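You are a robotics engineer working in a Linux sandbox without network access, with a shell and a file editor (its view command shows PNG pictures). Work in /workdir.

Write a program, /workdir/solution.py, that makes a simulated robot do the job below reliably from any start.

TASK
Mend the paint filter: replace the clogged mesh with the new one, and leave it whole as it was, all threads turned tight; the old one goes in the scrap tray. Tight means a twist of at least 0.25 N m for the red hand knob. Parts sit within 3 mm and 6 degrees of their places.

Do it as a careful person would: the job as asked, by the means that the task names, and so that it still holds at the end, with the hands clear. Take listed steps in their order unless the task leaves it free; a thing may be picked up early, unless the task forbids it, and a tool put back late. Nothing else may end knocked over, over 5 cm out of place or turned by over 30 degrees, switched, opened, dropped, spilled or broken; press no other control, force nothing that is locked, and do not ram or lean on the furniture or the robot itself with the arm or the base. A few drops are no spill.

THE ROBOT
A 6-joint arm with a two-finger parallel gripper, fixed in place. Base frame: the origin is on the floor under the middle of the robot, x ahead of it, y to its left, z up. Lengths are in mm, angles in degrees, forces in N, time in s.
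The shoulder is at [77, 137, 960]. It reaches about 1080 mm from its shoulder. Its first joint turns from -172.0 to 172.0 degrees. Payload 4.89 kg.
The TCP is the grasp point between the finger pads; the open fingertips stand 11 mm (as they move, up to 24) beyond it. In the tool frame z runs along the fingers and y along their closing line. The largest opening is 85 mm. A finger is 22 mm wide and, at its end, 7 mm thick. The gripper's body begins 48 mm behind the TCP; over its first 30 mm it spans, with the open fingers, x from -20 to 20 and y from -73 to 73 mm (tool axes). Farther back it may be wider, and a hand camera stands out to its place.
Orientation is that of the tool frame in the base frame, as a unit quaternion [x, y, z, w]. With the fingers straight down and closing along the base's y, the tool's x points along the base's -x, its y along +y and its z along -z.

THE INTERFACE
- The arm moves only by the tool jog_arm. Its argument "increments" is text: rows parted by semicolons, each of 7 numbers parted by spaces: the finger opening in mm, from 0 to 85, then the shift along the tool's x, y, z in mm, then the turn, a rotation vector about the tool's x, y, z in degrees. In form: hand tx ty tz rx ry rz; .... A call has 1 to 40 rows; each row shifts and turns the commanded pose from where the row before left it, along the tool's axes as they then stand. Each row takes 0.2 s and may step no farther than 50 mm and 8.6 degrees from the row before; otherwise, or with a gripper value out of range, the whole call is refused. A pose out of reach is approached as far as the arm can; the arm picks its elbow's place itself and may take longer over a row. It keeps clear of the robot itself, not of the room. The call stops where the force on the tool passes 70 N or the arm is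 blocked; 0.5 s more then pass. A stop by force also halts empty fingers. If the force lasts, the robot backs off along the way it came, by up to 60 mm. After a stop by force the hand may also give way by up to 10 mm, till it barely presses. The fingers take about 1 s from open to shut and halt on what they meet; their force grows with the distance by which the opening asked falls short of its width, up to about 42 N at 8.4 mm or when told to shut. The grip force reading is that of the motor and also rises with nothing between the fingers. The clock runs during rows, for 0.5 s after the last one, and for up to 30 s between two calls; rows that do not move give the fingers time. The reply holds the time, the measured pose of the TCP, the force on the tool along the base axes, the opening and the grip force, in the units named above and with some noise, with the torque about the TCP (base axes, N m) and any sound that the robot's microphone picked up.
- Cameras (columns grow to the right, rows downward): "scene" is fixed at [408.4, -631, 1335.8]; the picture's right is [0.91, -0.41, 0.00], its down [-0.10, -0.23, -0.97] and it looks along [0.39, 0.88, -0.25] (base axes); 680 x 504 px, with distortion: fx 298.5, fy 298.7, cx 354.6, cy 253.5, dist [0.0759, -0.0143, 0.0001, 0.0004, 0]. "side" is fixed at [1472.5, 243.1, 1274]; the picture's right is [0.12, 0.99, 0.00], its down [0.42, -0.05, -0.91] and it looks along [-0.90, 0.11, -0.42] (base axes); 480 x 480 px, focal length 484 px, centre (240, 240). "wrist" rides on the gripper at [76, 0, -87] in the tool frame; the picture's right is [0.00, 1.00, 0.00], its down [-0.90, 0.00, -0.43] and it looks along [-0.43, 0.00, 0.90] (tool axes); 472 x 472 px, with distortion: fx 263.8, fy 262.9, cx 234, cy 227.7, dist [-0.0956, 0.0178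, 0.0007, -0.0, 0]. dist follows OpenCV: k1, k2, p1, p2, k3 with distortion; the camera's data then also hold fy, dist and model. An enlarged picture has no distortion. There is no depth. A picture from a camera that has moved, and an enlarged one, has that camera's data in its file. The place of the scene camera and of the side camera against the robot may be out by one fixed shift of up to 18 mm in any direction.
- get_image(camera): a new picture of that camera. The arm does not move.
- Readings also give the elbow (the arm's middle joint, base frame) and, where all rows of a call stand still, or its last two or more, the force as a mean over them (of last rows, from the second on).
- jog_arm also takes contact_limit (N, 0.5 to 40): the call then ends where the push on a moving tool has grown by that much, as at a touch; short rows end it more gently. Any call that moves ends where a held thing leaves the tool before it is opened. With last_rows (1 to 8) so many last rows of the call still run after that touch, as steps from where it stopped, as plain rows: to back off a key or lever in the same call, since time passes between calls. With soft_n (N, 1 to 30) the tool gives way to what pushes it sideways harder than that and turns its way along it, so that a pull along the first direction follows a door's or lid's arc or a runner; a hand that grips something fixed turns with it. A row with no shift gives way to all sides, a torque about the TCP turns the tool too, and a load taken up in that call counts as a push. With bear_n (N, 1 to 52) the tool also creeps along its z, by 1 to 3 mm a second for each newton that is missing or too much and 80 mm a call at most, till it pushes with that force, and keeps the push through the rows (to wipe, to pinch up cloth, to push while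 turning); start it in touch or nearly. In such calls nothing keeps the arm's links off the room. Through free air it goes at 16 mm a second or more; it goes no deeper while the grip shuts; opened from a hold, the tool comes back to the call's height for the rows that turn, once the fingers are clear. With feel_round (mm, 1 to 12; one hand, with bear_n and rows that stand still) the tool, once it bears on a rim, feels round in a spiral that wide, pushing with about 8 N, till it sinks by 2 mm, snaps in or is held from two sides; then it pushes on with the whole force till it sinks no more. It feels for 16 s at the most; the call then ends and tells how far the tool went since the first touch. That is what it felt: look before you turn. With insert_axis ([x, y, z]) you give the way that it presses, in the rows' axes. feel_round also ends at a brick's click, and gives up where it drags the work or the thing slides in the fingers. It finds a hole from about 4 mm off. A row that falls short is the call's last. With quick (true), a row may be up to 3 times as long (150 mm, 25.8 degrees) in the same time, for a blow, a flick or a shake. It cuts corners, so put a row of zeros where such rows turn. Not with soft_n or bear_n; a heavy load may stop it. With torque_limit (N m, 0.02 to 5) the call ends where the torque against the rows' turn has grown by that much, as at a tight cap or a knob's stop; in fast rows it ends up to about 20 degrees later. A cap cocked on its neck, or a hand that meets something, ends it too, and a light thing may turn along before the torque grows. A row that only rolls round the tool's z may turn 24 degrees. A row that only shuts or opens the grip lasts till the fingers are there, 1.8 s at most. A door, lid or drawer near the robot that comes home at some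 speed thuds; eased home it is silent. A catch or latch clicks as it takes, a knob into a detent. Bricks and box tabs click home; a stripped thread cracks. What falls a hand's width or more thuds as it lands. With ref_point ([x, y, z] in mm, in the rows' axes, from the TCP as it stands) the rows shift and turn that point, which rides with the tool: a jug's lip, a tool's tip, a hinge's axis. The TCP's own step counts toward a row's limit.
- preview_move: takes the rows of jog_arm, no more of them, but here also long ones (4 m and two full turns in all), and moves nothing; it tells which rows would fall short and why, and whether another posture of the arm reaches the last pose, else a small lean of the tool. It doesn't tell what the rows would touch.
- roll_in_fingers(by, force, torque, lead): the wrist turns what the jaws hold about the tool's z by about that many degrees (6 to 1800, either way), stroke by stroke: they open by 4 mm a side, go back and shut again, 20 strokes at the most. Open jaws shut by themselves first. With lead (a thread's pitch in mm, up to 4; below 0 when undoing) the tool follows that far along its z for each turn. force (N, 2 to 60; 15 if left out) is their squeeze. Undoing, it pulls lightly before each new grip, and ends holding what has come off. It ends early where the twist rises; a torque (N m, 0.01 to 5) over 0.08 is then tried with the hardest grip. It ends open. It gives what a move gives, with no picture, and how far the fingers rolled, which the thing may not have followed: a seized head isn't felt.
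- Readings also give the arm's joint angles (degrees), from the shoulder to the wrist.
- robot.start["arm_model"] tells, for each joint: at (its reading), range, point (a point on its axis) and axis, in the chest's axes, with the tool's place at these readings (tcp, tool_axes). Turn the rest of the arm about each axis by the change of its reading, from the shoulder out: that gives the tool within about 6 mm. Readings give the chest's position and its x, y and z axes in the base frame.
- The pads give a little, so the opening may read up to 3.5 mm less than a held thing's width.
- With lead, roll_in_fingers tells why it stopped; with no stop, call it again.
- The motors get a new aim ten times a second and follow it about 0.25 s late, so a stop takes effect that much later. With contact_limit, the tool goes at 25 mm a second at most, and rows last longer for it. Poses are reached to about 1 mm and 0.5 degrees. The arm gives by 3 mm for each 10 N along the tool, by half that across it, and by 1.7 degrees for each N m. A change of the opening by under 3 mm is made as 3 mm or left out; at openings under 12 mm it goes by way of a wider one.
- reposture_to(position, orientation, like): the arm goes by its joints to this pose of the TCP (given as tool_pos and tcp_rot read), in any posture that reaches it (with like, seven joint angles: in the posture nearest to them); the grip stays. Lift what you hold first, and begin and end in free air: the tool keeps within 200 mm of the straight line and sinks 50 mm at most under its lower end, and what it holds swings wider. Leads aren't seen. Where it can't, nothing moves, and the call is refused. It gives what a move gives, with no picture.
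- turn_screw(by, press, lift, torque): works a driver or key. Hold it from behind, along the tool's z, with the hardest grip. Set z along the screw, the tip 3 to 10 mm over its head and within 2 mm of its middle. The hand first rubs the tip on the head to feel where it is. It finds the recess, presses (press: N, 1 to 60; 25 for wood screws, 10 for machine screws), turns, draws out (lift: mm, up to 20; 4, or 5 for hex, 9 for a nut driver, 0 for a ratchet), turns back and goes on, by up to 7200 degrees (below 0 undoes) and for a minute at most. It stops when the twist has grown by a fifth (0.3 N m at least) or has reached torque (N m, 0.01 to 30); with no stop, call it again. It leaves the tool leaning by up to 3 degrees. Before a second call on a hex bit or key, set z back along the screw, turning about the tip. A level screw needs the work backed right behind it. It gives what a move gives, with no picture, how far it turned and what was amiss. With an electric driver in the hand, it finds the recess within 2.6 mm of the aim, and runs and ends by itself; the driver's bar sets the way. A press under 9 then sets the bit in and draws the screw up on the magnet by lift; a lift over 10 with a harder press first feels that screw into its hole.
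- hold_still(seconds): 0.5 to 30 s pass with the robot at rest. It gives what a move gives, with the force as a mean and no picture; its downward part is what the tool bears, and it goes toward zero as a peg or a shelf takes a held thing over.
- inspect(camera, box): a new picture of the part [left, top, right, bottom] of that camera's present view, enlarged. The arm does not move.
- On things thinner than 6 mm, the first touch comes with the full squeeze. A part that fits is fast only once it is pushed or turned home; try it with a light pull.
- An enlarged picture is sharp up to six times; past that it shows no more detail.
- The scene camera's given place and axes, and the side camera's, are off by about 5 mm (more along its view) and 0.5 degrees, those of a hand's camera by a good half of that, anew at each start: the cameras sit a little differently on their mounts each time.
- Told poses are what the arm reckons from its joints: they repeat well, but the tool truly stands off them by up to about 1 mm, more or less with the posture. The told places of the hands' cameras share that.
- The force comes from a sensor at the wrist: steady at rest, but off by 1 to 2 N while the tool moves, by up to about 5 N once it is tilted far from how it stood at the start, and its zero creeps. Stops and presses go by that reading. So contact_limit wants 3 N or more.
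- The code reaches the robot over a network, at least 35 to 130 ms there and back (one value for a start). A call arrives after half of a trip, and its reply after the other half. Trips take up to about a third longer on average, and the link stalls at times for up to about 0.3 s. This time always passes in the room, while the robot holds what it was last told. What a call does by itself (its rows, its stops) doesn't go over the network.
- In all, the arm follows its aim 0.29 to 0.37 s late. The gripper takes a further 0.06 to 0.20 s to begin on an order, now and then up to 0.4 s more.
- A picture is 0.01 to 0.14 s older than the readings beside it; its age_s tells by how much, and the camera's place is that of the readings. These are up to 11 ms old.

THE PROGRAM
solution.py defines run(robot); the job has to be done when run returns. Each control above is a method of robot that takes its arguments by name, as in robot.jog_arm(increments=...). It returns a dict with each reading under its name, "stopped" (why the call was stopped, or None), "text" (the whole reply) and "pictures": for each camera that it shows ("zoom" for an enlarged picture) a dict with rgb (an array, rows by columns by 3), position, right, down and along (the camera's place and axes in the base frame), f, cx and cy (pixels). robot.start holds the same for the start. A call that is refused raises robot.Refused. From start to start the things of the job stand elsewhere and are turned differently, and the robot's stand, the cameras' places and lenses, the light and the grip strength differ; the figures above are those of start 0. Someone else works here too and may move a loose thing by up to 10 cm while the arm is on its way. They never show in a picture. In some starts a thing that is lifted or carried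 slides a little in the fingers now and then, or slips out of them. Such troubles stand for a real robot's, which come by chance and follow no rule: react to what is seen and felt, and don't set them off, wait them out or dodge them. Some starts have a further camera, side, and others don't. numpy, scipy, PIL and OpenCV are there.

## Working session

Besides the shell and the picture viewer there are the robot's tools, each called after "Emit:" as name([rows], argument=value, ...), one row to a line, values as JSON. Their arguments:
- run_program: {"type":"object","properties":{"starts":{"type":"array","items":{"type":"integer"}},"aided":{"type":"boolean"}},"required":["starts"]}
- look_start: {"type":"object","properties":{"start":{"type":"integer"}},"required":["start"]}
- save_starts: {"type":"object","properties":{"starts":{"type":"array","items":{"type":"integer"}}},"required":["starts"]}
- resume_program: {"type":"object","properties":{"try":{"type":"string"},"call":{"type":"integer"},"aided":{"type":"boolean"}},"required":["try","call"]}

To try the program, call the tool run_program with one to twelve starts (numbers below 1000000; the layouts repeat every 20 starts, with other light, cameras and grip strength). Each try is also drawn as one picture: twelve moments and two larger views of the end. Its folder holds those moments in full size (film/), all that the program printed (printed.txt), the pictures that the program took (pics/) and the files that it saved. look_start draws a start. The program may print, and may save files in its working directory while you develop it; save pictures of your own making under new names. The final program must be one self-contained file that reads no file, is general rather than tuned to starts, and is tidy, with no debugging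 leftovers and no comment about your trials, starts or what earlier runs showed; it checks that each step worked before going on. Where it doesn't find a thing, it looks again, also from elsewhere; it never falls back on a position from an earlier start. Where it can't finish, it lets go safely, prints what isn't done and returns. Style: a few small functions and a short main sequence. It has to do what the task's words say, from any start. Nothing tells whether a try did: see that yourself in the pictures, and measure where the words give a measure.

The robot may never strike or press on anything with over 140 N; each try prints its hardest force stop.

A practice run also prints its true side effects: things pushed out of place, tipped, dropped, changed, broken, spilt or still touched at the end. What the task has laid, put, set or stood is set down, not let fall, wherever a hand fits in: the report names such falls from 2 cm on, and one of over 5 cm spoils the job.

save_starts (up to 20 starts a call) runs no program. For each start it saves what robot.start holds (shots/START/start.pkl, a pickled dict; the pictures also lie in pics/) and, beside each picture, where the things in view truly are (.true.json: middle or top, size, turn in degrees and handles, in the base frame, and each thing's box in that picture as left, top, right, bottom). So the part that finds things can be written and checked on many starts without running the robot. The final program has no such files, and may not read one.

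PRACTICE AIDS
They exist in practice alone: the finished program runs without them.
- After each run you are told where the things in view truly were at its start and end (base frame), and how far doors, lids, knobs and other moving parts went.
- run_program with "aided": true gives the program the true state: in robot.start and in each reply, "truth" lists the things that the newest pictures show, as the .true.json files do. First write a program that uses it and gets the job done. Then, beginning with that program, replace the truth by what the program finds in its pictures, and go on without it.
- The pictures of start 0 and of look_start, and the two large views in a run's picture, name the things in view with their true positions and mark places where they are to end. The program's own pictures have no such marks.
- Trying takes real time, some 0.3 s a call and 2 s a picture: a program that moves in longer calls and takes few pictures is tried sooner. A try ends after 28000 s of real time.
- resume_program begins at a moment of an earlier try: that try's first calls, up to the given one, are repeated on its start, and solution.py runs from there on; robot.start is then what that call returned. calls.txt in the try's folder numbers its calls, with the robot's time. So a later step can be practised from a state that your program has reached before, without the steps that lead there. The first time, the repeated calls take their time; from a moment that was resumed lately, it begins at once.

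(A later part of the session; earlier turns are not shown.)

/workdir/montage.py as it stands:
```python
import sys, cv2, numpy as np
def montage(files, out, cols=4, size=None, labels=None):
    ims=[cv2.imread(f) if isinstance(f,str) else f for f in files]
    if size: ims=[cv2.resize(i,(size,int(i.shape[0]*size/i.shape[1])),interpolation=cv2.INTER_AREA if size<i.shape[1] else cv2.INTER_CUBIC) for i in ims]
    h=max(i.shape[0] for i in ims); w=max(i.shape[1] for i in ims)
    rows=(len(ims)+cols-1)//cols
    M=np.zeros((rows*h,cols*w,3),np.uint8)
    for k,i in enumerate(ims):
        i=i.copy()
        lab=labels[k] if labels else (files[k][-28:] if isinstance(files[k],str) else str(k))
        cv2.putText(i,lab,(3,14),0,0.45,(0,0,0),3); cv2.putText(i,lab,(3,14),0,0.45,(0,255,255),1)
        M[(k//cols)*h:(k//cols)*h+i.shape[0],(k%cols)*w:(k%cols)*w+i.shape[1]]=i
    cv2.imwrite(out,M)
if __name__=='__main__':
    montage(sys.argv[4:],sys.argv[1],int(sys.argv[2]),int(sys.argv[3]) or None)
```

Emit:
run_program(starts=[0], aided=true)

```text
start 0: the program ran to its end; ended at 10 s after 9 calls; force stops 0; side effects: none; picture: runs/002_start0/film.png
truly, at the start (base frame, mm): new mesh middle [758.0, 515.0, 760.0], turned -160.0 degrees; filter housing middle [660.0, 375.0, 804.0], turned 0.0 degrees; brass seal collar middle [660.0, 375.0, 847.0], turned 0.0 degrees; red hand knob middle [660.0, 375.0, 865.0], turned 0.0 degrees; scrap tray top [826.0, 295.0, 739.0], turned 3.0 degrees; steel upright middle [400.0, 310.0, 827.0], turned 0.0 degrees; upright socket box middle [305.0, 238.0, 790.0], turned 0.0 degrees; steel upright middle [310.0, 310.0, 827.0], turned 0.0 degrees; steel upright middle [400.0, 400.0, 827.0], turned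 0.0 degrees
truly, at the end (base frame, mm): new mesh middle [758.0, 515.0, 760.0], turned -160.0 degrees; filter housing middle [660.0, 375.0, 804.0], turned 0.0 degrees; brass seal collar middle [660.0, 375.0, 847.0], turned 0.0 degrees; red hand knob middle [660.0, 375.0, 865.0], turned 0.0 degrees; scrap tray top [826.0, 295.0, 739.0], turned 3.0 degrees; steel upright middle [400.0, 400.0, 827.0], turned 0.0 degrees; steel upright middle [400.0, 310.0, 827.0], turned 0.0 degrees; scrap tray middle [826.0, 295.0, 750.0], turned 3.0 degrees; leaflet middle [775.0, 670.0, 868.0], turned 4.0 degrees; rock wool slab middle [355.0, 510.0, 826.0], turned 0.0 degrees; steel upright middle [310.0, 400.0, 827.0], turned 0.0 degrees; steel upright middle [310.0, 310.0, 827.0], turned 0.0 degrees; black leakage switch middle [978.0, 330.0, 772.0], turned 0.0 degrees; white blanking piece middle [965.0, 470.0, 746.0], turned 0.0 degrees; upright socket box middle [305.0, 238.0, 790.0], turned 0.0 degrees
[600, 375, 1100] time_s: 3.1
tool_pos: [600.5, 374.9, 1100.9]
tcp_rot: [0.0, 1.0, -0.001, 0.0]
ft_force: [0.2, -0.1, 0.1]
wrist_torque: [0.01, 0.02, 0.01]
gripper_width: 85.2
gripper_force: 0.1
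joint angles: [23.0, 21.0, 0.0, 71.0, 92.0, 90.1, 23.0]
elbow: [197.9, 66.0, 1356.8]
joints allow a turn about the tool's z of: [150.0, -190.0]
chest position: [-0.1, -0.1, 960.2]
chest axes: [[1.0, 0.0, 0.0], [0.0, 1.0, 0.0], [0.0, 0.0, 1.0]] [] 1.930384635925293
[660, 375, 1000] time_s: 5.5
tool_pos: [659.3, 375.9, 999.6]
tcp_rot: [0.0, 1.0, 0.003, 0.0]
ft_force: [-0.2, 0.0, 0.2]
wrist_torque: [0.0, -0.02, 0.04]
gripper_width: 85.2
gripper_force: 0.1
joint angles: [21.1, 29.9, 0.0, 72.9, 102.9, 89.7, 21.1]
elbow: [255.1, 83.1, 1328.0]
joints allow a turn about the tool's z of: [150.0, -190.0]
chest position: [-0.1, -0.1, 960.2]
chest axes: [[1.0, 0.0, 0.0], [0.0, 1.0, 0.0], [0.0, 0.0, 1.0]] [] 1.4204699993133545
taken 1.870959997177124 dict_keys(['stopped', 'text', 'taken', 'truth', 'pictures'])
[640, 400, 1020] time_s: 8.8
tool_pos: [640.0, 400.1, 1020.3]
tcp_rot: [-0.696, 0.697, 0.12, 0.122]
ft_force: [-0.5, -0.1, 0.8]
wrist_torque: [-0.07, -0.07, -0.02]
gripper_width: 85.2
gripper_force: 0.1
joint angles: [17.1, 23.9, 0.0, 82.5, 112.6, 71.3, -71.9]
elbow: [222.0, 57.0, 1349.1]
joints allow a turn about the tool's z of: [240.0, -100.0]
chest position: [-0.1, -0.1, 960.2]
chest axes: [[1.0, 0.0, 0.0], [0.0, 1.0, 0.0], [0.0, 0.0, 1.0]] [] 2.680213451385498
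1.62 times; it has an f, cx and cy of its own {'position': array([ 638.1,  299.1, 1076. ]), 'right': array([-1.0e+00,  7.0e-04, -1.4e-03]), 'down': array([-6.000e-04,  7.055e-01,  7.087e-01]), 'along': array([ 0.0015,  0.7087, -0.7055]), 'f': 426.4, 'cx': 232.3, 'cy': 311.4, 'age_s': 0.033} (472, 472, 3)
```

```bash
cd /workdir; ls -R runs/002_start0; cat runs/002_start0/calls.txt; python3 montage.py tmp/m.png 3 0 runs/002_start0/pics/00[1-9]*.png
```

```text
runs/002_start0:
calls.txt
film
film.png
pics
printed.txt
solution.py

runs/002_start0/film:
00_0s.png
01_0s.png
02_0s.png
03_5s.png
04_5s.png
05_5s.png
06_5s.png
07_5s.png
08_5s.png
09_10s.png
10_10s.png
11_10s.png

runs/002_start0/pics:
000_scene.json
000_scene.png
000_side.json
000_side.png
000_wrist.json
000_wrist.png
004_wrist.json
004_wrist.png
006_wrist.json
006_wrist.png
007_zoom.json
007_zoom.png
008_zoom.json
008_zoom.png
009_zoom.json
009_zoom.png
010_zoom.json
010_zoom.png
1 3.1 s jog_arm
2 5.5 s jog_arm
3 5.6 s get_image
4 8.8 s jog_arm
5 9.0 s get_image
6 9.1 s inspect
7 9.2 s inspect
8 9.4 s inspect
9 9.5 s inspect
```

View /workdir/tmp/m.png

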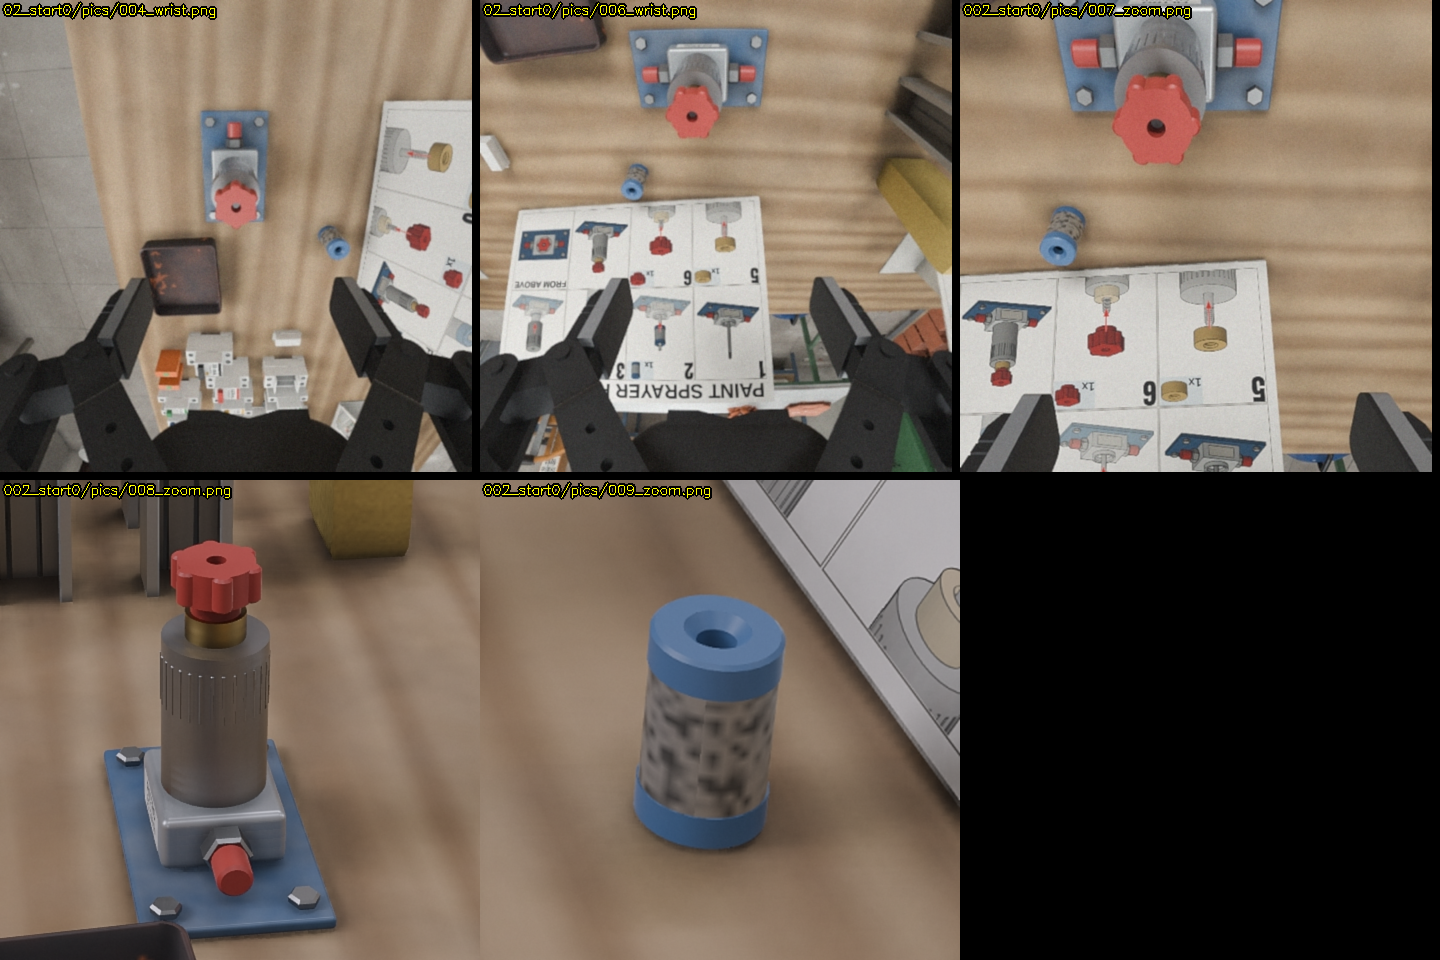

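View /workdir/runs/002_start0/film.png

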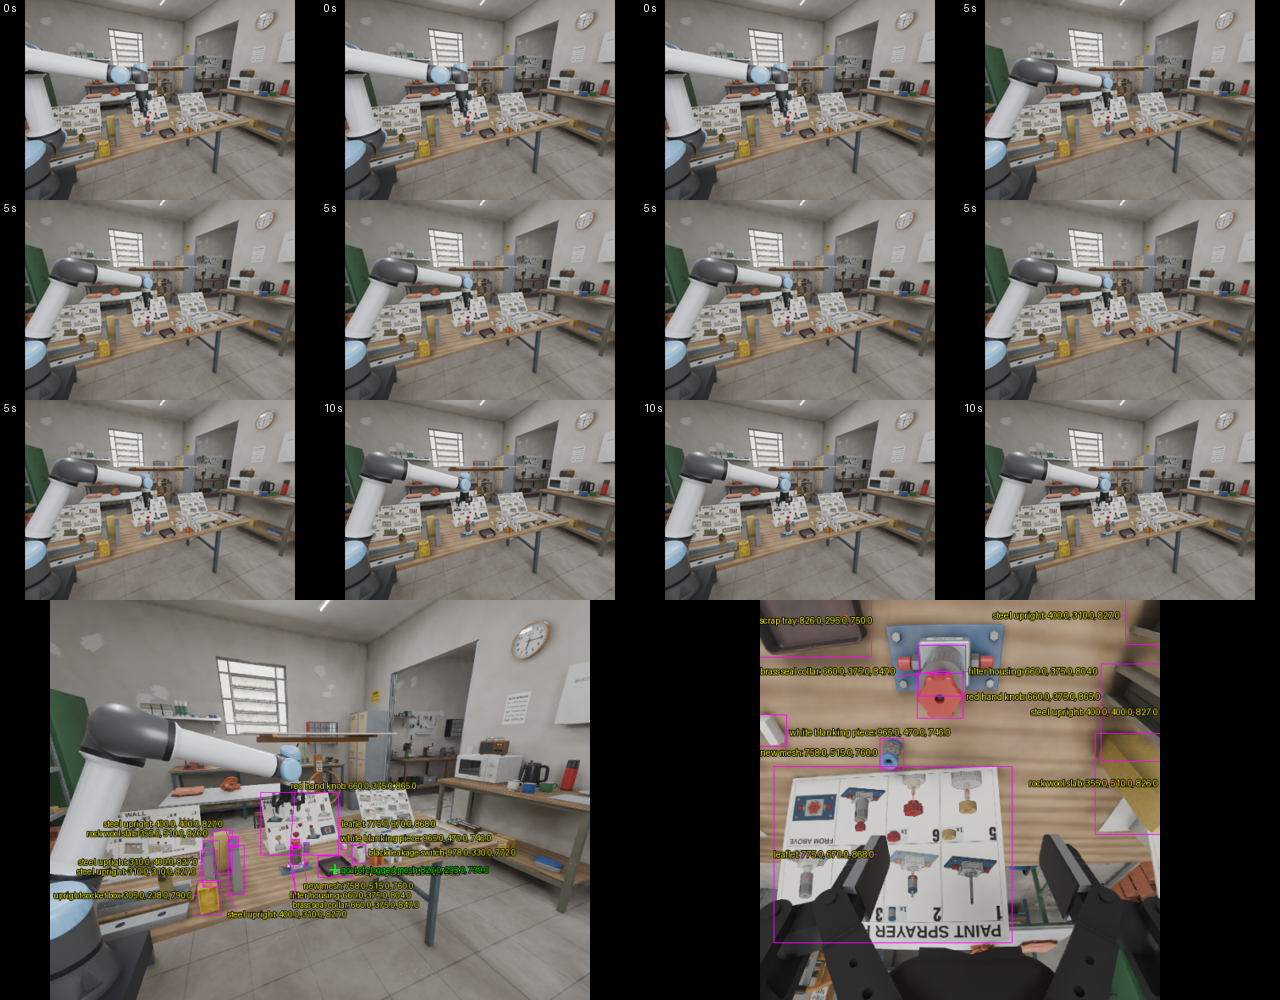

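```bash
cd /workdir; cat > solution.py <<'EOF'
def run(robot):
    for b in ([0,150,120,270],[80,140,200,260],[0,250,130,380],[100,220,240,360],[110,300,240,460],[220,310,330,400],[150,305,200,365]):
        r=robot.inspect(camera='side',box=b);print(r['text'])
EOF
```

```text
(no output)
```

Emit:
run_program(starts=[1], aided=true)

```text
start 1: the program ran to its end; ended at 1 s after 7 calls; force stops 0; side effects: none; picture: runs/003_start1/film.png
truly, at the start (base frame, mm): new mesh middle [589.0, 519.0, 760.0], turned -92.0 degrees; filter housing middle [660.0, 375.0, 804.0], turned 0.0 degrees; brass seal collar middle [660.0, 375.0, 847.0], turned 0.0 degrees; red hand knob middle [660.0, 375.0, 865.0], turned 0.0 degrees; scrap tray top [852.0, 349.0, 739.0], turned -14.0 degrees
truly, at the end (base frame, mm): new mesh middle [589.0, 519.0, 760.0], turned -92.0 degrees; filter housing middle [660.0, 375.0, 804.0], turned 0.0 degrees; brass seal collar middle [660.0, 375.0, 847.0], turned 0.0 degrees; red hand knob middle [660.0, 375.0, 865.0], turned 0.0 degrees; scrap tray top [852.0, 349.0, 739.0], turned -14.0 degrees
4.00 times; it has an f, cx and cy of its own
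4.00 times; it has an f, cx and cy of its own
3.69 times; it has an f, cx and cy of its own
3.43 times; it has an f, cx and cy of its own
3.00 times; it has an f, cx and cy of its own
4.36 times; it has an f, cx and cy of its own
8.00 times; it has an f, cx and cy of its own
```

```bash
cd /workdir; python3 montage.py tmp/m.png 3 0 $(ls runs/003_start1/pics/*zoom.png | head -6)
```

```text
(no output)
```

View /workdir/tmp/m.png

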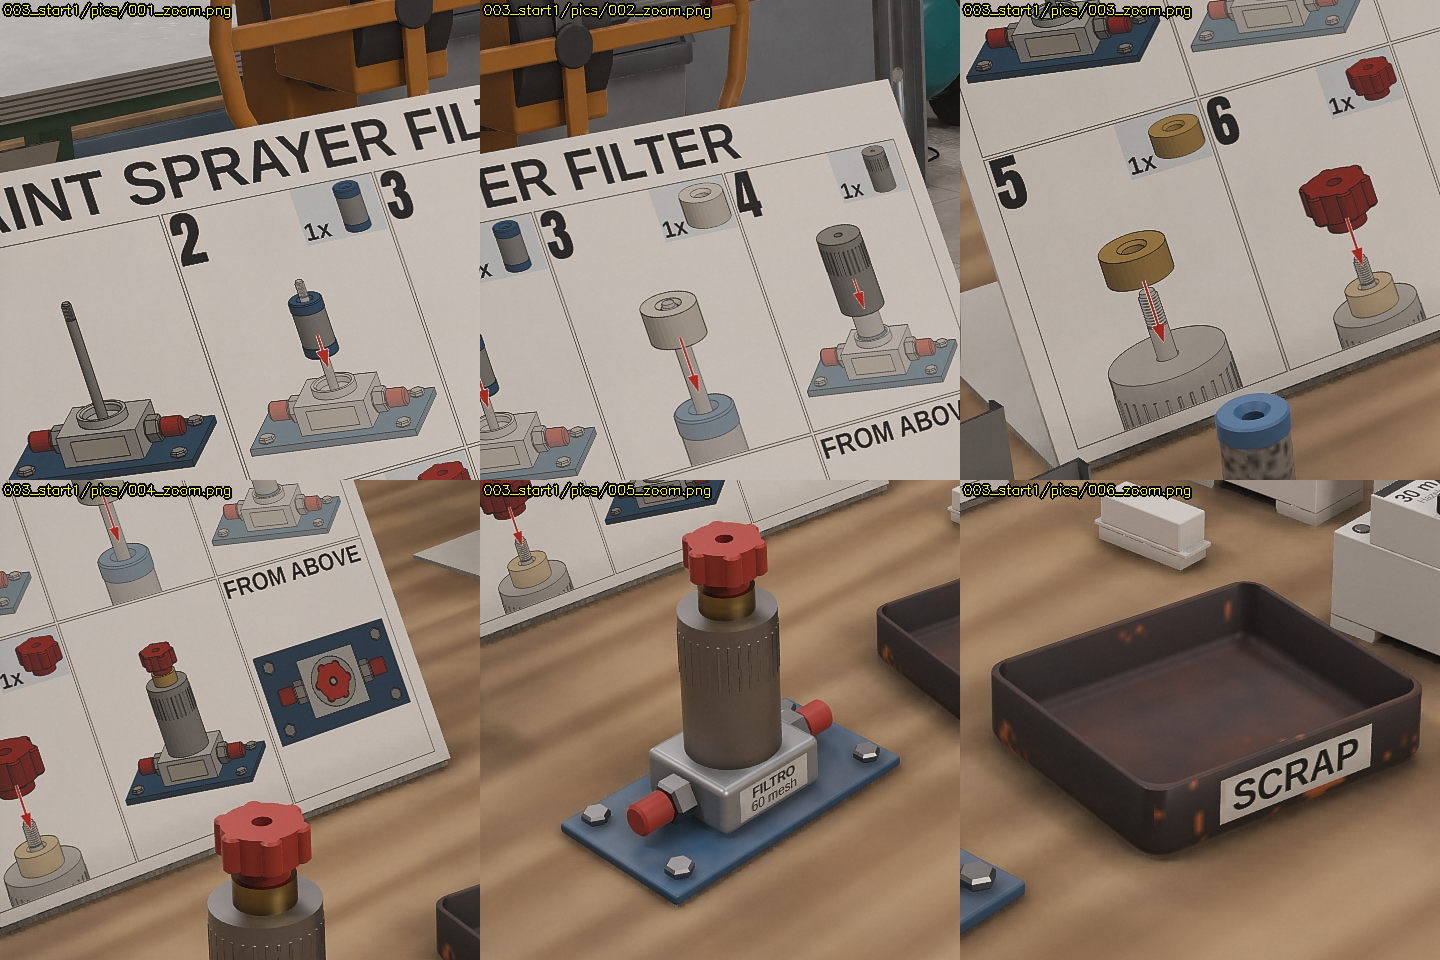

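```bash
cd /workdir; cat > explib.py <<'EOF'
import numpy as np, time
from scipy.spatial.transform import Rotation as R
np.set_printoptions(precision=2,suppress=True,linewidth=150)
def pose(r):
    return np.array(r['tool_pos'],float), R.from_quat(r['tcp_rot'])
DOWN=R.from_quat([0,1,0,0])
yaw=lambda a:R.from_euler('z',a,degrees=True)*DOWN
def rows_to(p0,r0,p1,r1,hand,step=45,turn=8):
    rv=(r0.inv()*r1).as_rotvec()
    n=int(max(1,np.ceil(np.linalg.norm(p1-p0)/step),np.ceil(np.degrees(np.linalg.norm(rv))/turn)))
    rows=[];r=r0
    for i in range(n):
        d=r.inv().apply((p1-p0)/n)
        rows.append([hand,*d,*np.degrees(rv/n)])
        r=r*R.from_rotvec(rv/n)
    return rows
def txt(rows): return '; '.join(' '.join('%.3f'%v for v in r) for r in rows)
class E:
    def __init__(s,robot,hand=85):
        s.r=robot; s.st=robot.start; s.hand=hand
    def show(s,tag,full=False):
        st=s.st
        p,r=pose(st)
        known=('time_s','tool_pos','tcp_rot','ft_force','wrist_torque','gripper_width','gripper_force','joint angles','elbow','joints allow','chest')
        extra=[l for l in st['text'].split('\n') if not l.startswith(known)]
        print(tag,'t',st['time_s'],p,'rot',np.degrees((r*DOWN.inv()).as_rotvec()),'F',st['ft_force'],'T',st['wrist_torque'],'w',st['gripper_width'],st['gripper_force'],st['stopped'],extra)
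    def jog(s,rows,tag='jog',**k):
        s.st=s.r.jog_arm(increments=txt(rows),**k); s.show(tag); return s.st
    def go(s,p,r=None,hand=None,step=45,still=0,**k):
        if hand is not None: s.hand=hand
        p0,r0=pose(s.st)
        rows=rows_to(p0,r0,np.array(p,float),r0 if r is None else r,s.hand,step)+[[s.hand,0,0,0,0,0,0]]*still
        return s.jog(rows,'go %s'%np.array(p,float),**k)
    def grip(s,w,n=1):
        s.hand=w; return s.jog([[w,0,0,0,0,0,0]]*n,'grip %g'%w)
    def call(s,name,**k):
        s.st=getattr(s.r,name)(**k); s.show(name+str(k)); return s.st
    def truth(s,r=None):
        for t in (r or s.st).get('truth',[]):
            if any(w in t['name'] for w in ('mesh','knob','collar','housing','spacer','white r','ring')): print('    ',{k:v for k,v in t.items() if k!='box'})
    def zoomat(s,cam,P,half):
        c=s.r.start['pictures'][cam] if cam!='wrist' else None
        d=np.array(P)-c['position']; z=d@c['along']
        u=c['cx']+c['f']*d@c['right']/z; v=c['cy']+c['f']*d@c['down']/z; h=c['f']*half/z
        r=s.r.inspect(camera=cam,box=[int(u-h),int(v-h),int(u+h),int(v+h)]); s.truth(r); return r
EOF
cat > mk.sh <<'EOF'
#!/bin/bash
cat explib.py - > solution.py
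EOF
chmod +x mk.sh
./mk.sh <<'EOF'
def run(robot):
    e=E(robot)
    e.go([660,260,950],yaw(0))
    for i in range(2): e.jog([[85,0,0,0,0,0,0]])
    for i in range(3): e.go([660,260,950],yaw(0))
    for i in range(3): e.jog([[85,0.3,0,0,0,0,0]])
    for i in range(3): e.jog([[85,0,0,0,0.2,0,0]])
    for i in range(2): e.jog([[85,0,0,0,0,0,0]]*3)
    e.go([660,260,790],yaw(0))
    for w in (85,48,36,28,0):
        e.grip(w)
        e.go([660,260,740],yaw(0),step=3,contact_limit=4)
        e.call('hold_still',seconds=0.5)
        e.go([660,260,770],yaw(0))
    e.go([660,260,950],yaw(0),hand=60)
    e.go([660,375,950],yaw(0))
    e.go([660,375,881],yaw(0))
    e.go([660,375,881],yaw(0))
    e.zoomat('side',[660,375,860],70)
    robot.get_image(camera='wrist')
    e.grip(20)
    e.zoomat('side',[660,375,860],70)
    e.call('roll_in_fingers',by=-360,force=40,lead=-1.5,torque=1.0)
    e.zoomat('side',[660,375,860],70)
EOF
```

```text
(no output)
```

Emit:
run_program(starts=[1], aided=true)

```text
start 1: the program ran to its end; ended at 91 s after 45 calls; force stops 0; side effects: none; picture: runs/004_start1/film.png
truly, at the start (base frame, mm): new mesh middle [589.0, 519.0, 760.0], turned -92.0 degrees; filter housing middle [660.0, 375.0, 804.0], turned 0.0 degrees; brass seal collar middle [660.0, 375.0, 847.0], turned 0.0 degrees; red hand knob middle [660.0, 375.0, 865.0], turned 0.0 degrees; scrap tray top [852.0, 349.0, 739.0], turned -14.0 degrees
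truly, at the end (base frame, mm): new mesh middle [589.0, 519.0, 760.0], turned -92.0 degrees; filter housing middle [660.0, 375.0, 804.0], turned 0.0 degrees; brass seal collar middle [660.0, 375.0, 847.0], turned 0.0 degrees; red hand knob middle [660.0, 375.0, 866.0], turned 0.0 degrees; scrap tray top [852.0, 349.0, 739.0], turned -14.0 degrees; scrap tray middle [852.0, 349.0, 750.0], turned -14.0 degrees; steel upright middle [400.0, 400.0, 827.0], turned 0.0 degrees; steel upright middle [400.0, 310.0, 827.0], turned 0.0 degrees; leaflet middle [766.0, 674.0, 868.0], turned -7.0 degrees; rock wool slab middle [355.0, 510.0, 826.0], turned 0.0 degrees; black leakage switch middle [978.0, 330.0, 772.0], turned 0.0 degrees; white blanking piece middle [965.0, 470.0, 746.0], turned 0.0 degrees; steel upright middle [310.0, 400.0, 827.0], turned 0.0 degrees; steel upright middle [310.0, 310.0, 827.0], turned 0.0 degrees; upright socket box middle [305.0, 238.0, 790.0], turned 0.0 degrees; orange surge cartridge middle [1015.0, 250.0, 760.0], turned 0.0 degrees
 949.6] rot [-0.11  0.11  0.  ] F [-0.7, -0.1, -0.1] T [0.02, -0.12, 0.0] w 60.4 0.1 None []
go [660. 375. 881.] t 48.5 [659.6 374.1 881. ] rot [0.   0.11 0.  ] F [-0.2, 0.0, 0.3] T [0.0, -0.02, 0.0] w 60.4 0.1 None []
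go [660. 375. 881.] t 49.5 [660.  375.3 881.3] rot [0.   0.11 0.  ] F [-0.5, 0.1, -0.2] T [0.0, -0.06, 0.0] w 60.4 0.1 None []
     {'name': 'new mesh', 'centre': [589.0, 519.0, 760.0], 'size': [30.0, 30.0, 50.0], 'yaw': -92.0, 'tilt': 0, 'foot_top_z': [735.0, 785.0]}
     {'name': 'filter housing', 'centre': [660.0, 375.0, 804.0], 'size': [48.0, 48.0, 74.0], 'yaw': 0.0, 'tilt': 0, 'foot_top_z': [767.0, 841.0]}
     {'name': 'brass seal collar', 'centre': [660.0, 375.0, 847.0], 'size': [27.0, 27.0, 12.0], 'yaw': 0.0, 'tilt': 0, 'foot_top_z': [841.0, 853.0]}
     {'name': 'red hand knob', 'centre': [660.0, 375.0, 865.0], 'size': [41.0, 36.0, 24.0], 'yaw': 0.0, 'tilt': 0, 'foot_top_z': [853.0, 877.0]}
grip 20 t 51.1 [660.  375.1 881.5] rot [-0.11  0.11  0.  ] F [-0.5, -0.5, 0.4] T [0.03, -0.03, 0.01] w 36.5 36.9 None ['mean force: [-0.32, -0.36, 0.19]']
     {'name': 'new mesh', 'centre': [589.0, 519.0, 760.0], 'size': [30.0, 30.0, 50.0], 'yaw': -92.0, 'tilt': 0, 'foot_top_z': [735.0, 785.0]}
     {'name': 'filter housing', 'centre': [660.0, 375.0, 804.0], 'size': [48.0, 48.0, 74.0], 'yaw': 0.0, 'tilt': 0, 'foot_top_z': [767.0, 841.0]}
     {'name': 'brass seal collar', 'centre': [660.0, 375.0, 847.0], 'size': [27.0, 27.0, 12.0], 'yaw': 0.0, 'tilt': 0, 'foot_top_z': [841.0, 853.0]}
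     {'name': 'red hand knob', 'centre': [660.0, 375.0, 865.0], 'size': [41.0, 36.0, 24.0], 'yaw': 0.0, 'tilt': 0, 'foot_top_z': [853.0, 877.0]}
roll_in_fingers{'by': -360, 'force': 40, 'lead': -1.5, 'torque': 1.0} t 91.1 [660.4 375.3 882.8] rot [-0.46 -0.11 -0.11] F [-0.3, 0.1, -0.2] T [0.0, -0.03, 0.0] w 54.3 0.0 None ['mean force: [-0.16, 0.05, -0.2]', 'fingers rolled: -360.0', 'strokes: 4']
     {'name': 'new mesh', 'centre': [589.0, 519.0, 760.0], 'size': [30.0, 30.0, 50.0], 'yaw': -92.0, 'tilt': 0, 'foot_top_z': [735.0, 785.0]}
     {'name': 'filter housing', 'centre': [660.0, 375.0, 804.0], 'size': [48.0, 48.0, 74.0], 'yaw': 0.0, 'tilt': 0, 'foot_top_z': [767.0, 841.0]}
     {'name': 'brass seal collar', 'centre': [660.0, 375.0, 847.0], 'size': [27.0, 27.0, 12.0], 'yaw': 0.0, 'tilt': 0, 'foot_top_z': [841.0, 853.0]}
     {'name': 'red hand knob', 'centre': [660.0, 375.0, 866.0], 'size': [41.0, 36.0, 24.0], 'yaw': 0.0, 'tilt': 0, 'foot_top_z': [854.0, 878.0]}
```

```bash
cd /workdir; head -38 runs/004_start1/printed.txt; python3 montage.py tmp/m.png 2 0 $(ls runs/004_start1/pics/*.png | grep -v 000_)
```

```text
go [660. 260. 950.] t 2.7 [659.1 260.4 949.5] rot [ 0.    0.   -0.11] F [-0.2, 0.0, 0.0] T [0.01, -0.03, 0.0] w 85.1 0.1 None []
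jog t 3.6 [659.2 260.  949.7] rot [ 0.11 -0.11 -0.11] F [-0.3, -0.1, 0.0] T [0.01, -0.04, 0.0] w 85.1 0.1 None ['mean force: [-0.12, -0.11, -0.02]']
jog t 4.5 [659.2 260.  949.6] rot [ 0.   -0.11 -0.11] F [-0.1, 0.0, -0.2] T [0.01, -0.02, -0.01] w 85.1 0.1 None ['mean force: [-0.16, -0.11, -0.03]']
go [660. 260. 950.] t 5.4 [660.4 259.9 950.7] rot [ 0.   -0.11 -0.11] F [-0.4, -0.1, -0.3] T [0.01, -0.07, -0.01] w 85.1 0.0 None []
go [660. 260. 950.] t 6.3 [660.8 259.8 949.4] rot [-0.34  0.34  0.46] F [-0.4, 0.0, -0.1] T [0.01, -0.04, -0.01] w 85.1 0.0 None []
go [660. 260. 950.] t 7.2 [659.4 260.  950.7] rot [ 0.   -0.11 -0.11] F [0.1, -0.5, 0.2] T [0.08, 0.02, -0.01] w 85.1 0.0 None []
jog t 8.1 [659.4 260.  950.6] rot [ 0.   -0.11 -0.11] F [-0.2, -0.3, 0.2] T [0.06, -0.02, -0.01] w 85.1 0.1 None []
jog t 9.0 [659.4 260.  950.6] rot [ 0.   -0.11 -0.11] F [-0.2, -0.3, 0.1] T [0.06, -0.02, -0.01] w 85.1 0.0 None []
jog t 10.0 [657.9 260.2 950.6] rot [ 0.   -0.11 -0.11] F [-0.3, 0.2, -0.3] T [-0.03, -0.03, -0.01] w 85.1 0.0 None []
jog t 10.9 [657.9 260.2 950.5] rot [ 0.   -0.11 -0.11] F [-0.1, 0.1, -0.2] T [0.0, 0.0, -0.01] w 85.1 0.0 None []
jog t 11.8 [657.9 260.2 950.5] rot [ 0.   -0.11 -0.11] F [-0.3, 0.0, -0.2] T [0.0, -0.02, -0.01] w 85.1 0.0 None []
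jog t 12.8 [657.9 260.2 950.5] rot [ 0.   -0.11 -0.11] F [-0.2, 0.2, -0.3] T [-0.03, -0.02, -0.01] w 85.1 0.1 None []
jog t 14.1 [657.9 260.2 950.5] rot [ 0.   -0.11 -0.11] F [0.0, -0.1, -0.3] T [0.01, 0.01, -0.01] w 85.1 0.1 None ['mean force: [-0.15, 0.09, -0.27]']
jog t 15.4 [657.9 260.2 950.5] rot [ 0.   -0.11 -0.11] F [-0.3, 0.1, -0.3] T [-0.01, -0.02, -0.01] w 85.1 0.1 None ['mean force: [-0.14, 0.1, -0.29]']
go [660. 260. 790.] t 16.9 [660.4 259.7 789.8] rot [-0.46 -0.11 -0.11] F [0.0, 0.0, 0.1] T [0.02, 0.0, 0.02] w 85.1 0.1 None []
grip 85 t 17.8 [660.4 259.7 790.1] rot [-0.46 -0.23 -0.11] F [-0.4, 0.2, 0.0] T [-0.01, -0.05, 0.02] w 85.1 0.1 None ['mean force: [-0.3, -0.01, 0.1]']
go [660. 260. 740.] t 21.8 [660.3 259.3 746.7] rot [ 0.    0.11 -0.11] F [-0.1, -0.5, 1.0] T [0.03, 0.01, 0.01] w 85.1 0.4 stopped in row 17: the force on the tool changed by as much as was asked; the commanded pose now lies on the row's line, as far along as the tool got ["stopped in row 17: the force on the tool changed by as much as was asked; the commanded pose now lies on the row's line, as far along as the tool got"]
hold_still{'seconds': 0.5} t 23.1 [660.3 259.4 746.7] rot [ 0.    0.11 -0.11] F [-0.2, -0.3, 0.8] T [0.02, -0.01, 0.01] w 85.1 0.2 None ['mean force: [-0.18, -0.27, 0.88]']
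go [660. 260. 770.] t 24.0 [660.  259.3 769.6] rot [ 0.    0.11 -0.11] F [-0.4, 0.2, -0.2] T [-0.03, -0.05, 0.0] w 85.1 0.0 None []
grip 48 t 25.5 [660.1 259.3 769.7] rot [0.   0.11 0.46] F [-0.6, 0.0, -0.3] T [0.0, -0.07, 0.0] w 48.3 0.1 None ['mean force: [-0.59, -0.08, -0.28]']
go [660. 260. 740.] t 27.4 [659.9 259.8 757.1] rot [ 0.    0.11 -0.11] F [0.0, 0.3, 0.7] T [-0.05, -0.01, 0.0] w 48.3 0.1 stopped in row 7: the force on the tool changed by as much as was asked; the commanded pose now lies on the row's line, as far along as the tool got ["stopped in row 7: the force on the tool changed by as much as was asked; the commanded pose now lies on the row's line, as far along as the tool got"]
hold_still{'seconds': 0.5} t 28.5 [659.9 259.9 757.2] rot [ 0.    0.11 -0.11] F [-0.1, 0.4, 0.3] T [-0.08, -0.03, 0.0] w 48.3 0.2 None ['mean force: [0.04, 0.4, 0.64]']
go [660. 260. 770.] t 29.4 [660.5 260.5 769.9] rot [ 0.34 -0.34 -0.11] F [-0.7, 0.0, -0.4] T [0.0, -0.1, -0.02] w 48.3 0.1 None []
grip 36 t 30.7 [660.5 260.5 770. ] rot [ 0.34 -0.34 -0.11] F [-0.7, -0.2, -0.5] T [0.03, -0.1, -0.03] w 36.5 0.1 None ['mean force: [-0.69, -0.25, -0.44]']
go [660. 260. 740.] t 32.5 [659.8 259.7 758.8] rot [ 0.    0.23 -0.11] F [0.0, 0.2, 0.5] T [0.01, -0.06, -0.01] w 36.5 0.4 stopped in row 6: the force on the tool changed by as much as was asked; the commanded pose now lies on the row's line, as far along as the tool got ["stopped in row 6: the force on the tool changed by as much as was asked; the commanded pose now lies on the row's line, as far along as the tool got"]
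hold_still{'seconds': 0.5} t 33.6 [659.8 259.8 758.8] rot [ 0.    0.23 -0.11] F [-0.1, -0.1, 0.1] T [0.03, -0.03, 0.0] w 36.5 0.0 None ['mean force: [-0.07, -0.02, 0.25]']
go [660. 260. 770.] t 34.5 [660.  259.8 770.1] rot [ 0.34 -0.23  0.34] F [-0.6, -0.1, -0.3] T [0.03, -0.07, 0.0] w 36.5 0.1 None []
grip 28 t 35.6 [660.  259.8 770.2] rot [ 0.34 -0.23  0.34] F [-0.5, 0.0, -0.3] T [0.02, -0.07, 0.0] w 28.5 0.1 None ['mean force: [-0.36, 0.0, -0.45]']
go [660. 260. 740.] t 37.4 [659.9 259.9 759.6] rot [ 0.   -0.46  0.  ] F [-0.6, 0.2, 0.8] T [-0.02, -0.07, 0.0] w 28.5 0.1 stopped in row 6: the force on the tool changed by as much as was asked; the commanded pose now lies on the row's line, as far along as the tool got ["stopped in row 6: the force on the tool changed by as much as was asked; the commanded pose now lies on the row's line, as far along as the tool got"]
hold_still{'seconds': 0.5} t 38.4 [659.9 259.9 759.6] rot [ 0.   -0.46  0.  ] F [-0.4, 0.0, 0.3] T [0.0, -0.05, 0.0] w 28.5 0.0 None ['mean force: [-0.46, 0.04, 0.35]']
go [660. 260. 770.] t 39.3 [660.5 260.6 770.2] rot [0.11 0.23 0.  ] F [-0.2, 0.1, -0.3] T [0.0, -0.01, 0.0] w 28.5 0.1 None []
grip 0 t 40.6 [660.5 260.6 770.2] rot [0.11 0.23 0.  ] F [-0.3, -0.2, -0.2] T [0.04, -0.03, -0.01] w 0.0 27.0 None ['mean force: [-0.18, -0.11, -0.2]']
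go [660. 260. 740.] t 42.4 [660.1 260.1 759.7] rot [0.11 0.23 0.  ] F [-0.4, 0.3, 0.5] T [-0.02, -0.03, 0.0] w 0.0 27.0 stopped in row 6: the force on the tool changed by as much as was asked; the commanded pose now lies on the row's line, as far along as the tool got ["stopped in row 6: the force on the tool changed by as much as was asked; the commanded pose now lies on the row's line, as far along as the tool got"]
hold_still{'seconds': 0.5} t 43.6 [660.1 260.1 759.7] rot [0.11 0.23 0.  ] F [-0.5, 0.1, 0.2] T [-0.01, -0.05, 0.0] w 0.0 27.1 None ['mean force: [-0.36, 0.23, 0.46]']
go [660. 260. 770.] t 44.5 [660.2 259.8 770.4] rot [-0.34  0.    0.  ] F [-0.2, 0.1, -0.6] T [-0.01, -0.01, -0.02] w 0.0 26.8 None []
go [660. 260. 950.] t 46.0 [659.  259.8 949.5] rot [ 0.23 -0.11  0.  ] F [-0.3, 0.1, -0.7] T [-0.01, -0.02, 0.0] w 60.4 0.1 None []
go [660. 375. 950.] t 47.4 [660.9 375.2 949.6] rot [-0.11  0.11  0.  ] F [-0.7, -0.1, -0.1] T [0.02, -0.12, 0.0] w 60.4 0.1 None []
go [660. 375. 881.] t 48.5 [659.6 374.1 881. ] rot [0.   0.11 0.  ] F [-0.2, 0.0, 0.3] T [0.0, -0.02, 0.0] w 60.4 0.1 None []
```

View /workdir/tmp/m.png

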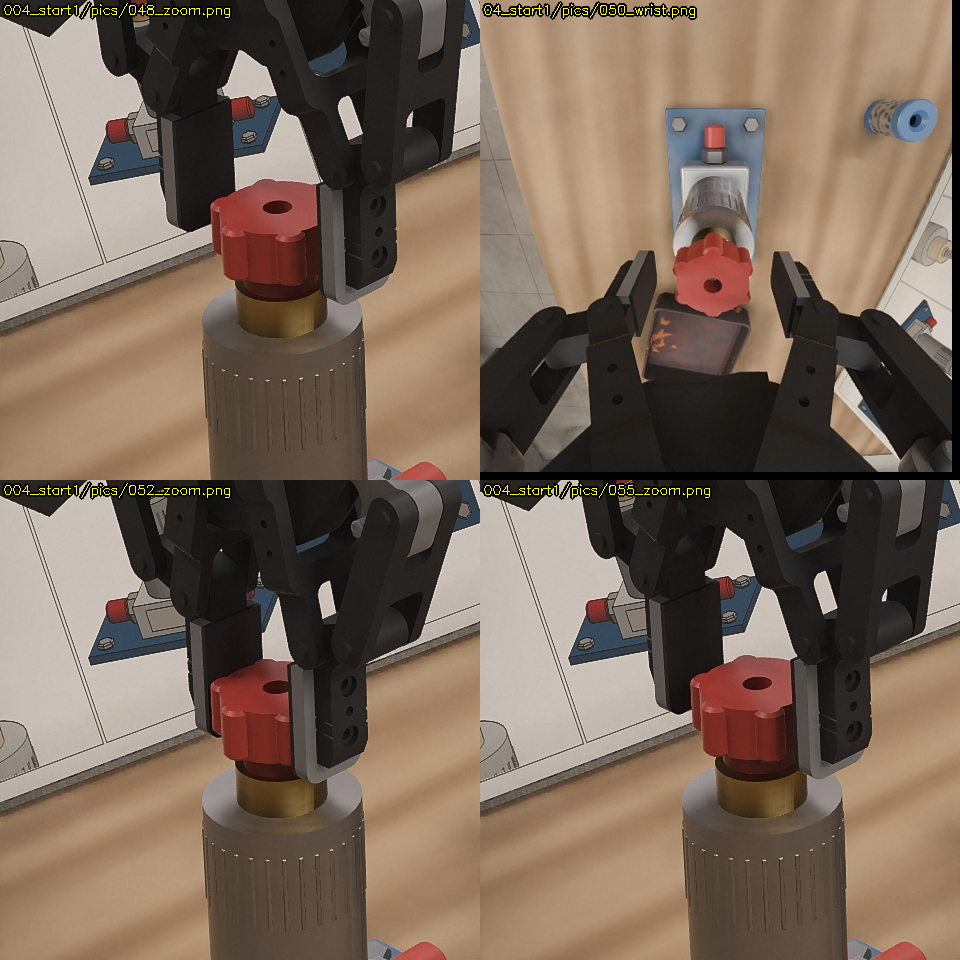

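```bash
cd /workdir; tail -3 runs/004_start1/calls.txt; ./mk.sh <<'EOF'
def run(robot):
    e=E(robot)
    for i in range(4):
        t=time.time()
        e.call('roll_in_fingers',by=-720,force=30,lead=-1.25)
        print(time.time()-t)
        r=robot.inspect(camera='side',box=[130,300,220,390]); e.truth(r)
        if e.st['gripper_force']>5: break
    e.go(pose(e.st)[0]+[0,0,40],hand=20,step=5)
    r=robot.inspect(camera='side',box=[130,280,220,370]); e.truth(r)
    robot.get_image(camera='wrist')
EOF
```

```text
43 51.2 s inspect
44 91.1 s roll_in_fingers
45 91.2 s inspect
```

Emit:
resume_program(try="004_start1", call=44, aided=true)

```text
start 1: the program ran to its end; ended at 276 s after 9 calls; force stops 0; side effects: pf knob is still touched; picture: runs/005_start1/film.png
truly, at the start (base frame, mm): new mesh middle [589.0, 519.0, 760.0], turned -92.0 degrees; filter housing middle [660.0, 375.0, 804.0], turned 0.0 degrees; brass seal collar middle [660.0, 375.0, 847.0], turned 0.0 degrees; red hand knob middle [660.0, 375.0, 865.0], turned 0.0 degrees; scrap tray top [852.0, 349.0, 739.0], turned -14.0 degrees
truly, at the end (base frame, mm): new mesh middle [589.0, 519.0, 760.0], turned -92.0 degrees; filter housing middle [660.0, 375.0, 804.0], turned 0.0 degrees; brass seal collar middle [660.0, 375.0, 847.0], turned 0.0 degrees; red hand knob middle [660.0, 375.0, 918.0], turned 170.0 degrees; scrap tray top [852.0, 349.0, 739.0], turned -14.0 degrees; scrap tray middle [852.0, 349.0, 750.0], turned -14.0 degrees; steel upright middle [400.0, 400.0, 827.0], turned 0.0 degrees; steel upright middle [400.0, 310.0, 827.0], turned 0.0 degrees; leaflet middle [766.0, 674.0, 868.0], turned -7.0 degrees; rock wool slab middle [355.0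, 510.0, 826.0], turned 0.0 degrees; black leakage switch middle [978.0, 330.0, 772.0], turned 0.0 degrees; white blanking piece middle [965.0, 470.0, 746.0], turned 0.0 degrees; steel upright middle [310.0, 400.0, 827.0], turned 0.0 degrees; steel upright middle [310.0, 310.0, 827.0], turned 0.0 degrees; upright socket box middle [305.0, 238.0, 790.0], turned 0.0 degrees; orange surge cartridge middle [1015.0, 250.0, 760.0], turned 0.0 degrees
top_z': [857.0, 881.0]}
roll_in_fingers{'by': -720, 'force': 30, 'lead': -1.25} t 234.4 [660.5 375.2 889.8] rot [-0.46  0.    0.  ] F [0.0, 0.1, -0.5] T [0.0, 0.02, -0.01] w 54.3 0.0 None ['mean force: [-0.13, 0.19, -0.4]', 'fingers rolled: -720.0', 'strokes: 6']
75.42144680023193
     {'name': 'new mesh', 'centre': [589.0, 519.0, 760.0], 'size': [30.0, 30.0, 50.0], 'yaw': -92.0, 'tilt': 0, 'foot_top_z': [735.0, 785.0]}
     {'name': 'filter housing', 'centre': [660.0, 375.0, 804.0], 'size': [48.0, 48.0, 74.0], 'yaw': 0.0, 'tilt': 0, 'foot_top_z': [767.0, 841.0]}
     {'name': 'brass seal collar', 'centre': [660.0, 375.0, 847.0], 'size': [27.0, 27.0, 12.0], 'yaw': 0.0, 'tilt': 0, 'foot_top_z': [841.0, 853.0]}
     {'name': 'red hand knob', 'centre': [660.0, 375.0, 871.0], 'size': [41.0, 36.0, 24.0], 'yaw': 0.0, 'tilt': 0, 'foot_top_z': [859.0, 883.0]}
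roll_in_fingers{'by': -720, 'force': 30, 'lead': -1.25} t 273.8 [660.5 374.7 896.5] rot [ -0.17  -0.68 169.9 ] F [-0.2, 0.1, -0.5] T [-0.03, 0.0, -0.03] w 36.5 36.9 it has come off its thread and is still held ['fingers rolled: -530.0', 'strokes: 4', 'stopped: it has come off its thread and is still held']
48.61176872253418
     {'name': 'new mesh', 'centre': [589.0, 519.0, 760.0], 'size': [30.0, 30.0, 50.0], 'yaw': -92.0, 'tilt': 0, 'foot_top_z': [735.0, 785.0]}
     {'name': 'filter housing', 'centre': [660.0, 375.0, 804.0], 'size': [48.0, 48.0, 74.0], 'yaw': 0.0, 'tilt': 0, 'foot_top_z': [767.0, 841.0]}
     {'name': 'brass seal collar', 'centre': [660.0, 375.0, 847.0], 'size': [27.0, 27.0, 12.0], 'yaw': 0.0, 'tilt': 0, 'foot_top_z': [841.0, 853.0]}
     {'name': 'red hand knob', 'centre': [660.0, 375.0, 877.0], 'size': [41.0, 36.0, 24.0], 'yaw': 170.0, 'tilt': 1, 'foot_top_z': [865.0, 890.0]}
go [660.5 374.7 936.5] t 276.2 [660.3 375.  936.9] rot [ -0.17  -0.68 169.9 ] F [-0.4, -0.3, -0.5] T [0.03, -0.04, -0.02] w 36.5 36.8 None []
     {'name': 'new mesh', 'centre': [589.0, 519.0, 760.0], 'size': [30.0, 30.0, 50.0], 'yaw': -92.0, 'tilt': 0, 'foot_top_z': [735.0, 785.0]}
     {'name': 'filter housing', 'centre': [660.0, 375.0, 804.0], 'size': [48.0, 48.0, 74.0], 'yaw': 0.0, 'tilt': 0, 'foot_top_z': [767.0, 841.0]}
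     {'name': 'brass seal collar', 'centre': [660.0, 375.0, 847.0], 'size': [27.0, 27.0, 12.0], 'yaw': 0.0, 'tilt': 0, 'foot_top_z': [841.0, 853.0]}
     {'name': 'red hand knob', 'centre': [660.0, 375.0, 918.0], 'size': [41.0, 36.0, 24.0], 'yaw': 170.0, 'tilt': 1, 'foot_top_z': [905.0, 930.0]}
```

```bash
cd /workdir; grep -v "'name'" runs/005_start1/printed.txt;  grep knob runs/005_start1/printed.txt; cat runs/005_start1/calls.txt | tail -12; python3 montage.py tmp/m.png 3 0 $(ls runs/005_start1/pics/*.png | tail -6)
```

```text
roll_in_fingers{'by': -720, 'force': 30, 'lead': -1.25} t 163.2 [660.6 375.3 886.4] rot [-0.46  0.11 -0.11] F [-0.5, 0.3, -0.2] T [-0.04, -0.04, -0.02] w 54.3 0.1 None ['mean force: [-0.42, 0.24, -0.26]', 'fingers rolled: -720.0', 'strokes: 6']
98.53790163993835
roll_in_fingers{'by': -720, 'force': 30, 'lead': -1.25} t 234.4 [660.5 375.2 889.8] rot [-0.46  0.    0.  ] F [0.0, 0.1, -0.5] T [0.0, 0.02, -0.01] w 54.3 0.0 None ['mean force: [-0.13, 0.19, -0.4]', 'fingers rolled: -720.0', 'strokes: 6']
75.42144680023193
roll_in_fingers{'by': -720, 'force': 30, 'lead': -1.25} t 273.8 [660.5 374.7 896.5] rot [ -0.17  -0.68 169.9 ] F [-0.2, 0.1, -0.5] T [-0.03, 0.0, -0.03] w 36.5 36.9 it has come off its thread and is still held ['fingers rolled: -530.0', 'strokes: 4', 'stopped: it has come off its thread and is still held']
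48.61176872253418
go [660.5 374.7 936.5] t 276.2 [660.3 375.  936.9] rot [ -0.17  -0.68 169.9 ] F [-0.4, -0.3, -0.5] T [0.03, -0.04, -0.02] w 36.5 36.8 None []
     {'name': 'red hand knob', 'centre': [660.0, 375.0, 869.0], 'size': [41.0, 36.0, 24.0], 'yaw': 0.0, 'tilt': 0, 'foot_top_z': [857.0, 881.0]}
     {'name': 'red hand knob', 'centre': [660.0, 375.0, 871.0], 'size': [41.0, 36.0, 24.0], 'yaw': 0.0, 'tilt': 0, 'foot_top_z': [859.0, 883.0]}
     {'name': 'red hand knob', 'centre': [660.0, 375.0, 877.0], 'size': [41.0, 36.0, 24.0], 'yaw': 170.0, 'tilt': 1, 'foot_top_z': [865.0, 890.0]}
     {'name': 'red hand knob', 'centre': [660.0, 375.0, 918.0], 'size': [41.0, 36.0, 24.0], 'yaw': 170.0, 'tilt': 1, 'foot_top_z': [905.0, 930.0]}
42 51.1 s jog_arm
43 51.2 s inspect
44 91.1 s roll_in_fingers
45 163.2 s roll_in_fingers
46 163.3 s inspect
47 234.4 s roll_in_fingers
48 234.5 s inspect
49 273.8 s roll_in_fingers
50 273.8 s inspect
51 276.2 s jog_arm
52 276.2 s inspect
53 276.3 s get_image
```

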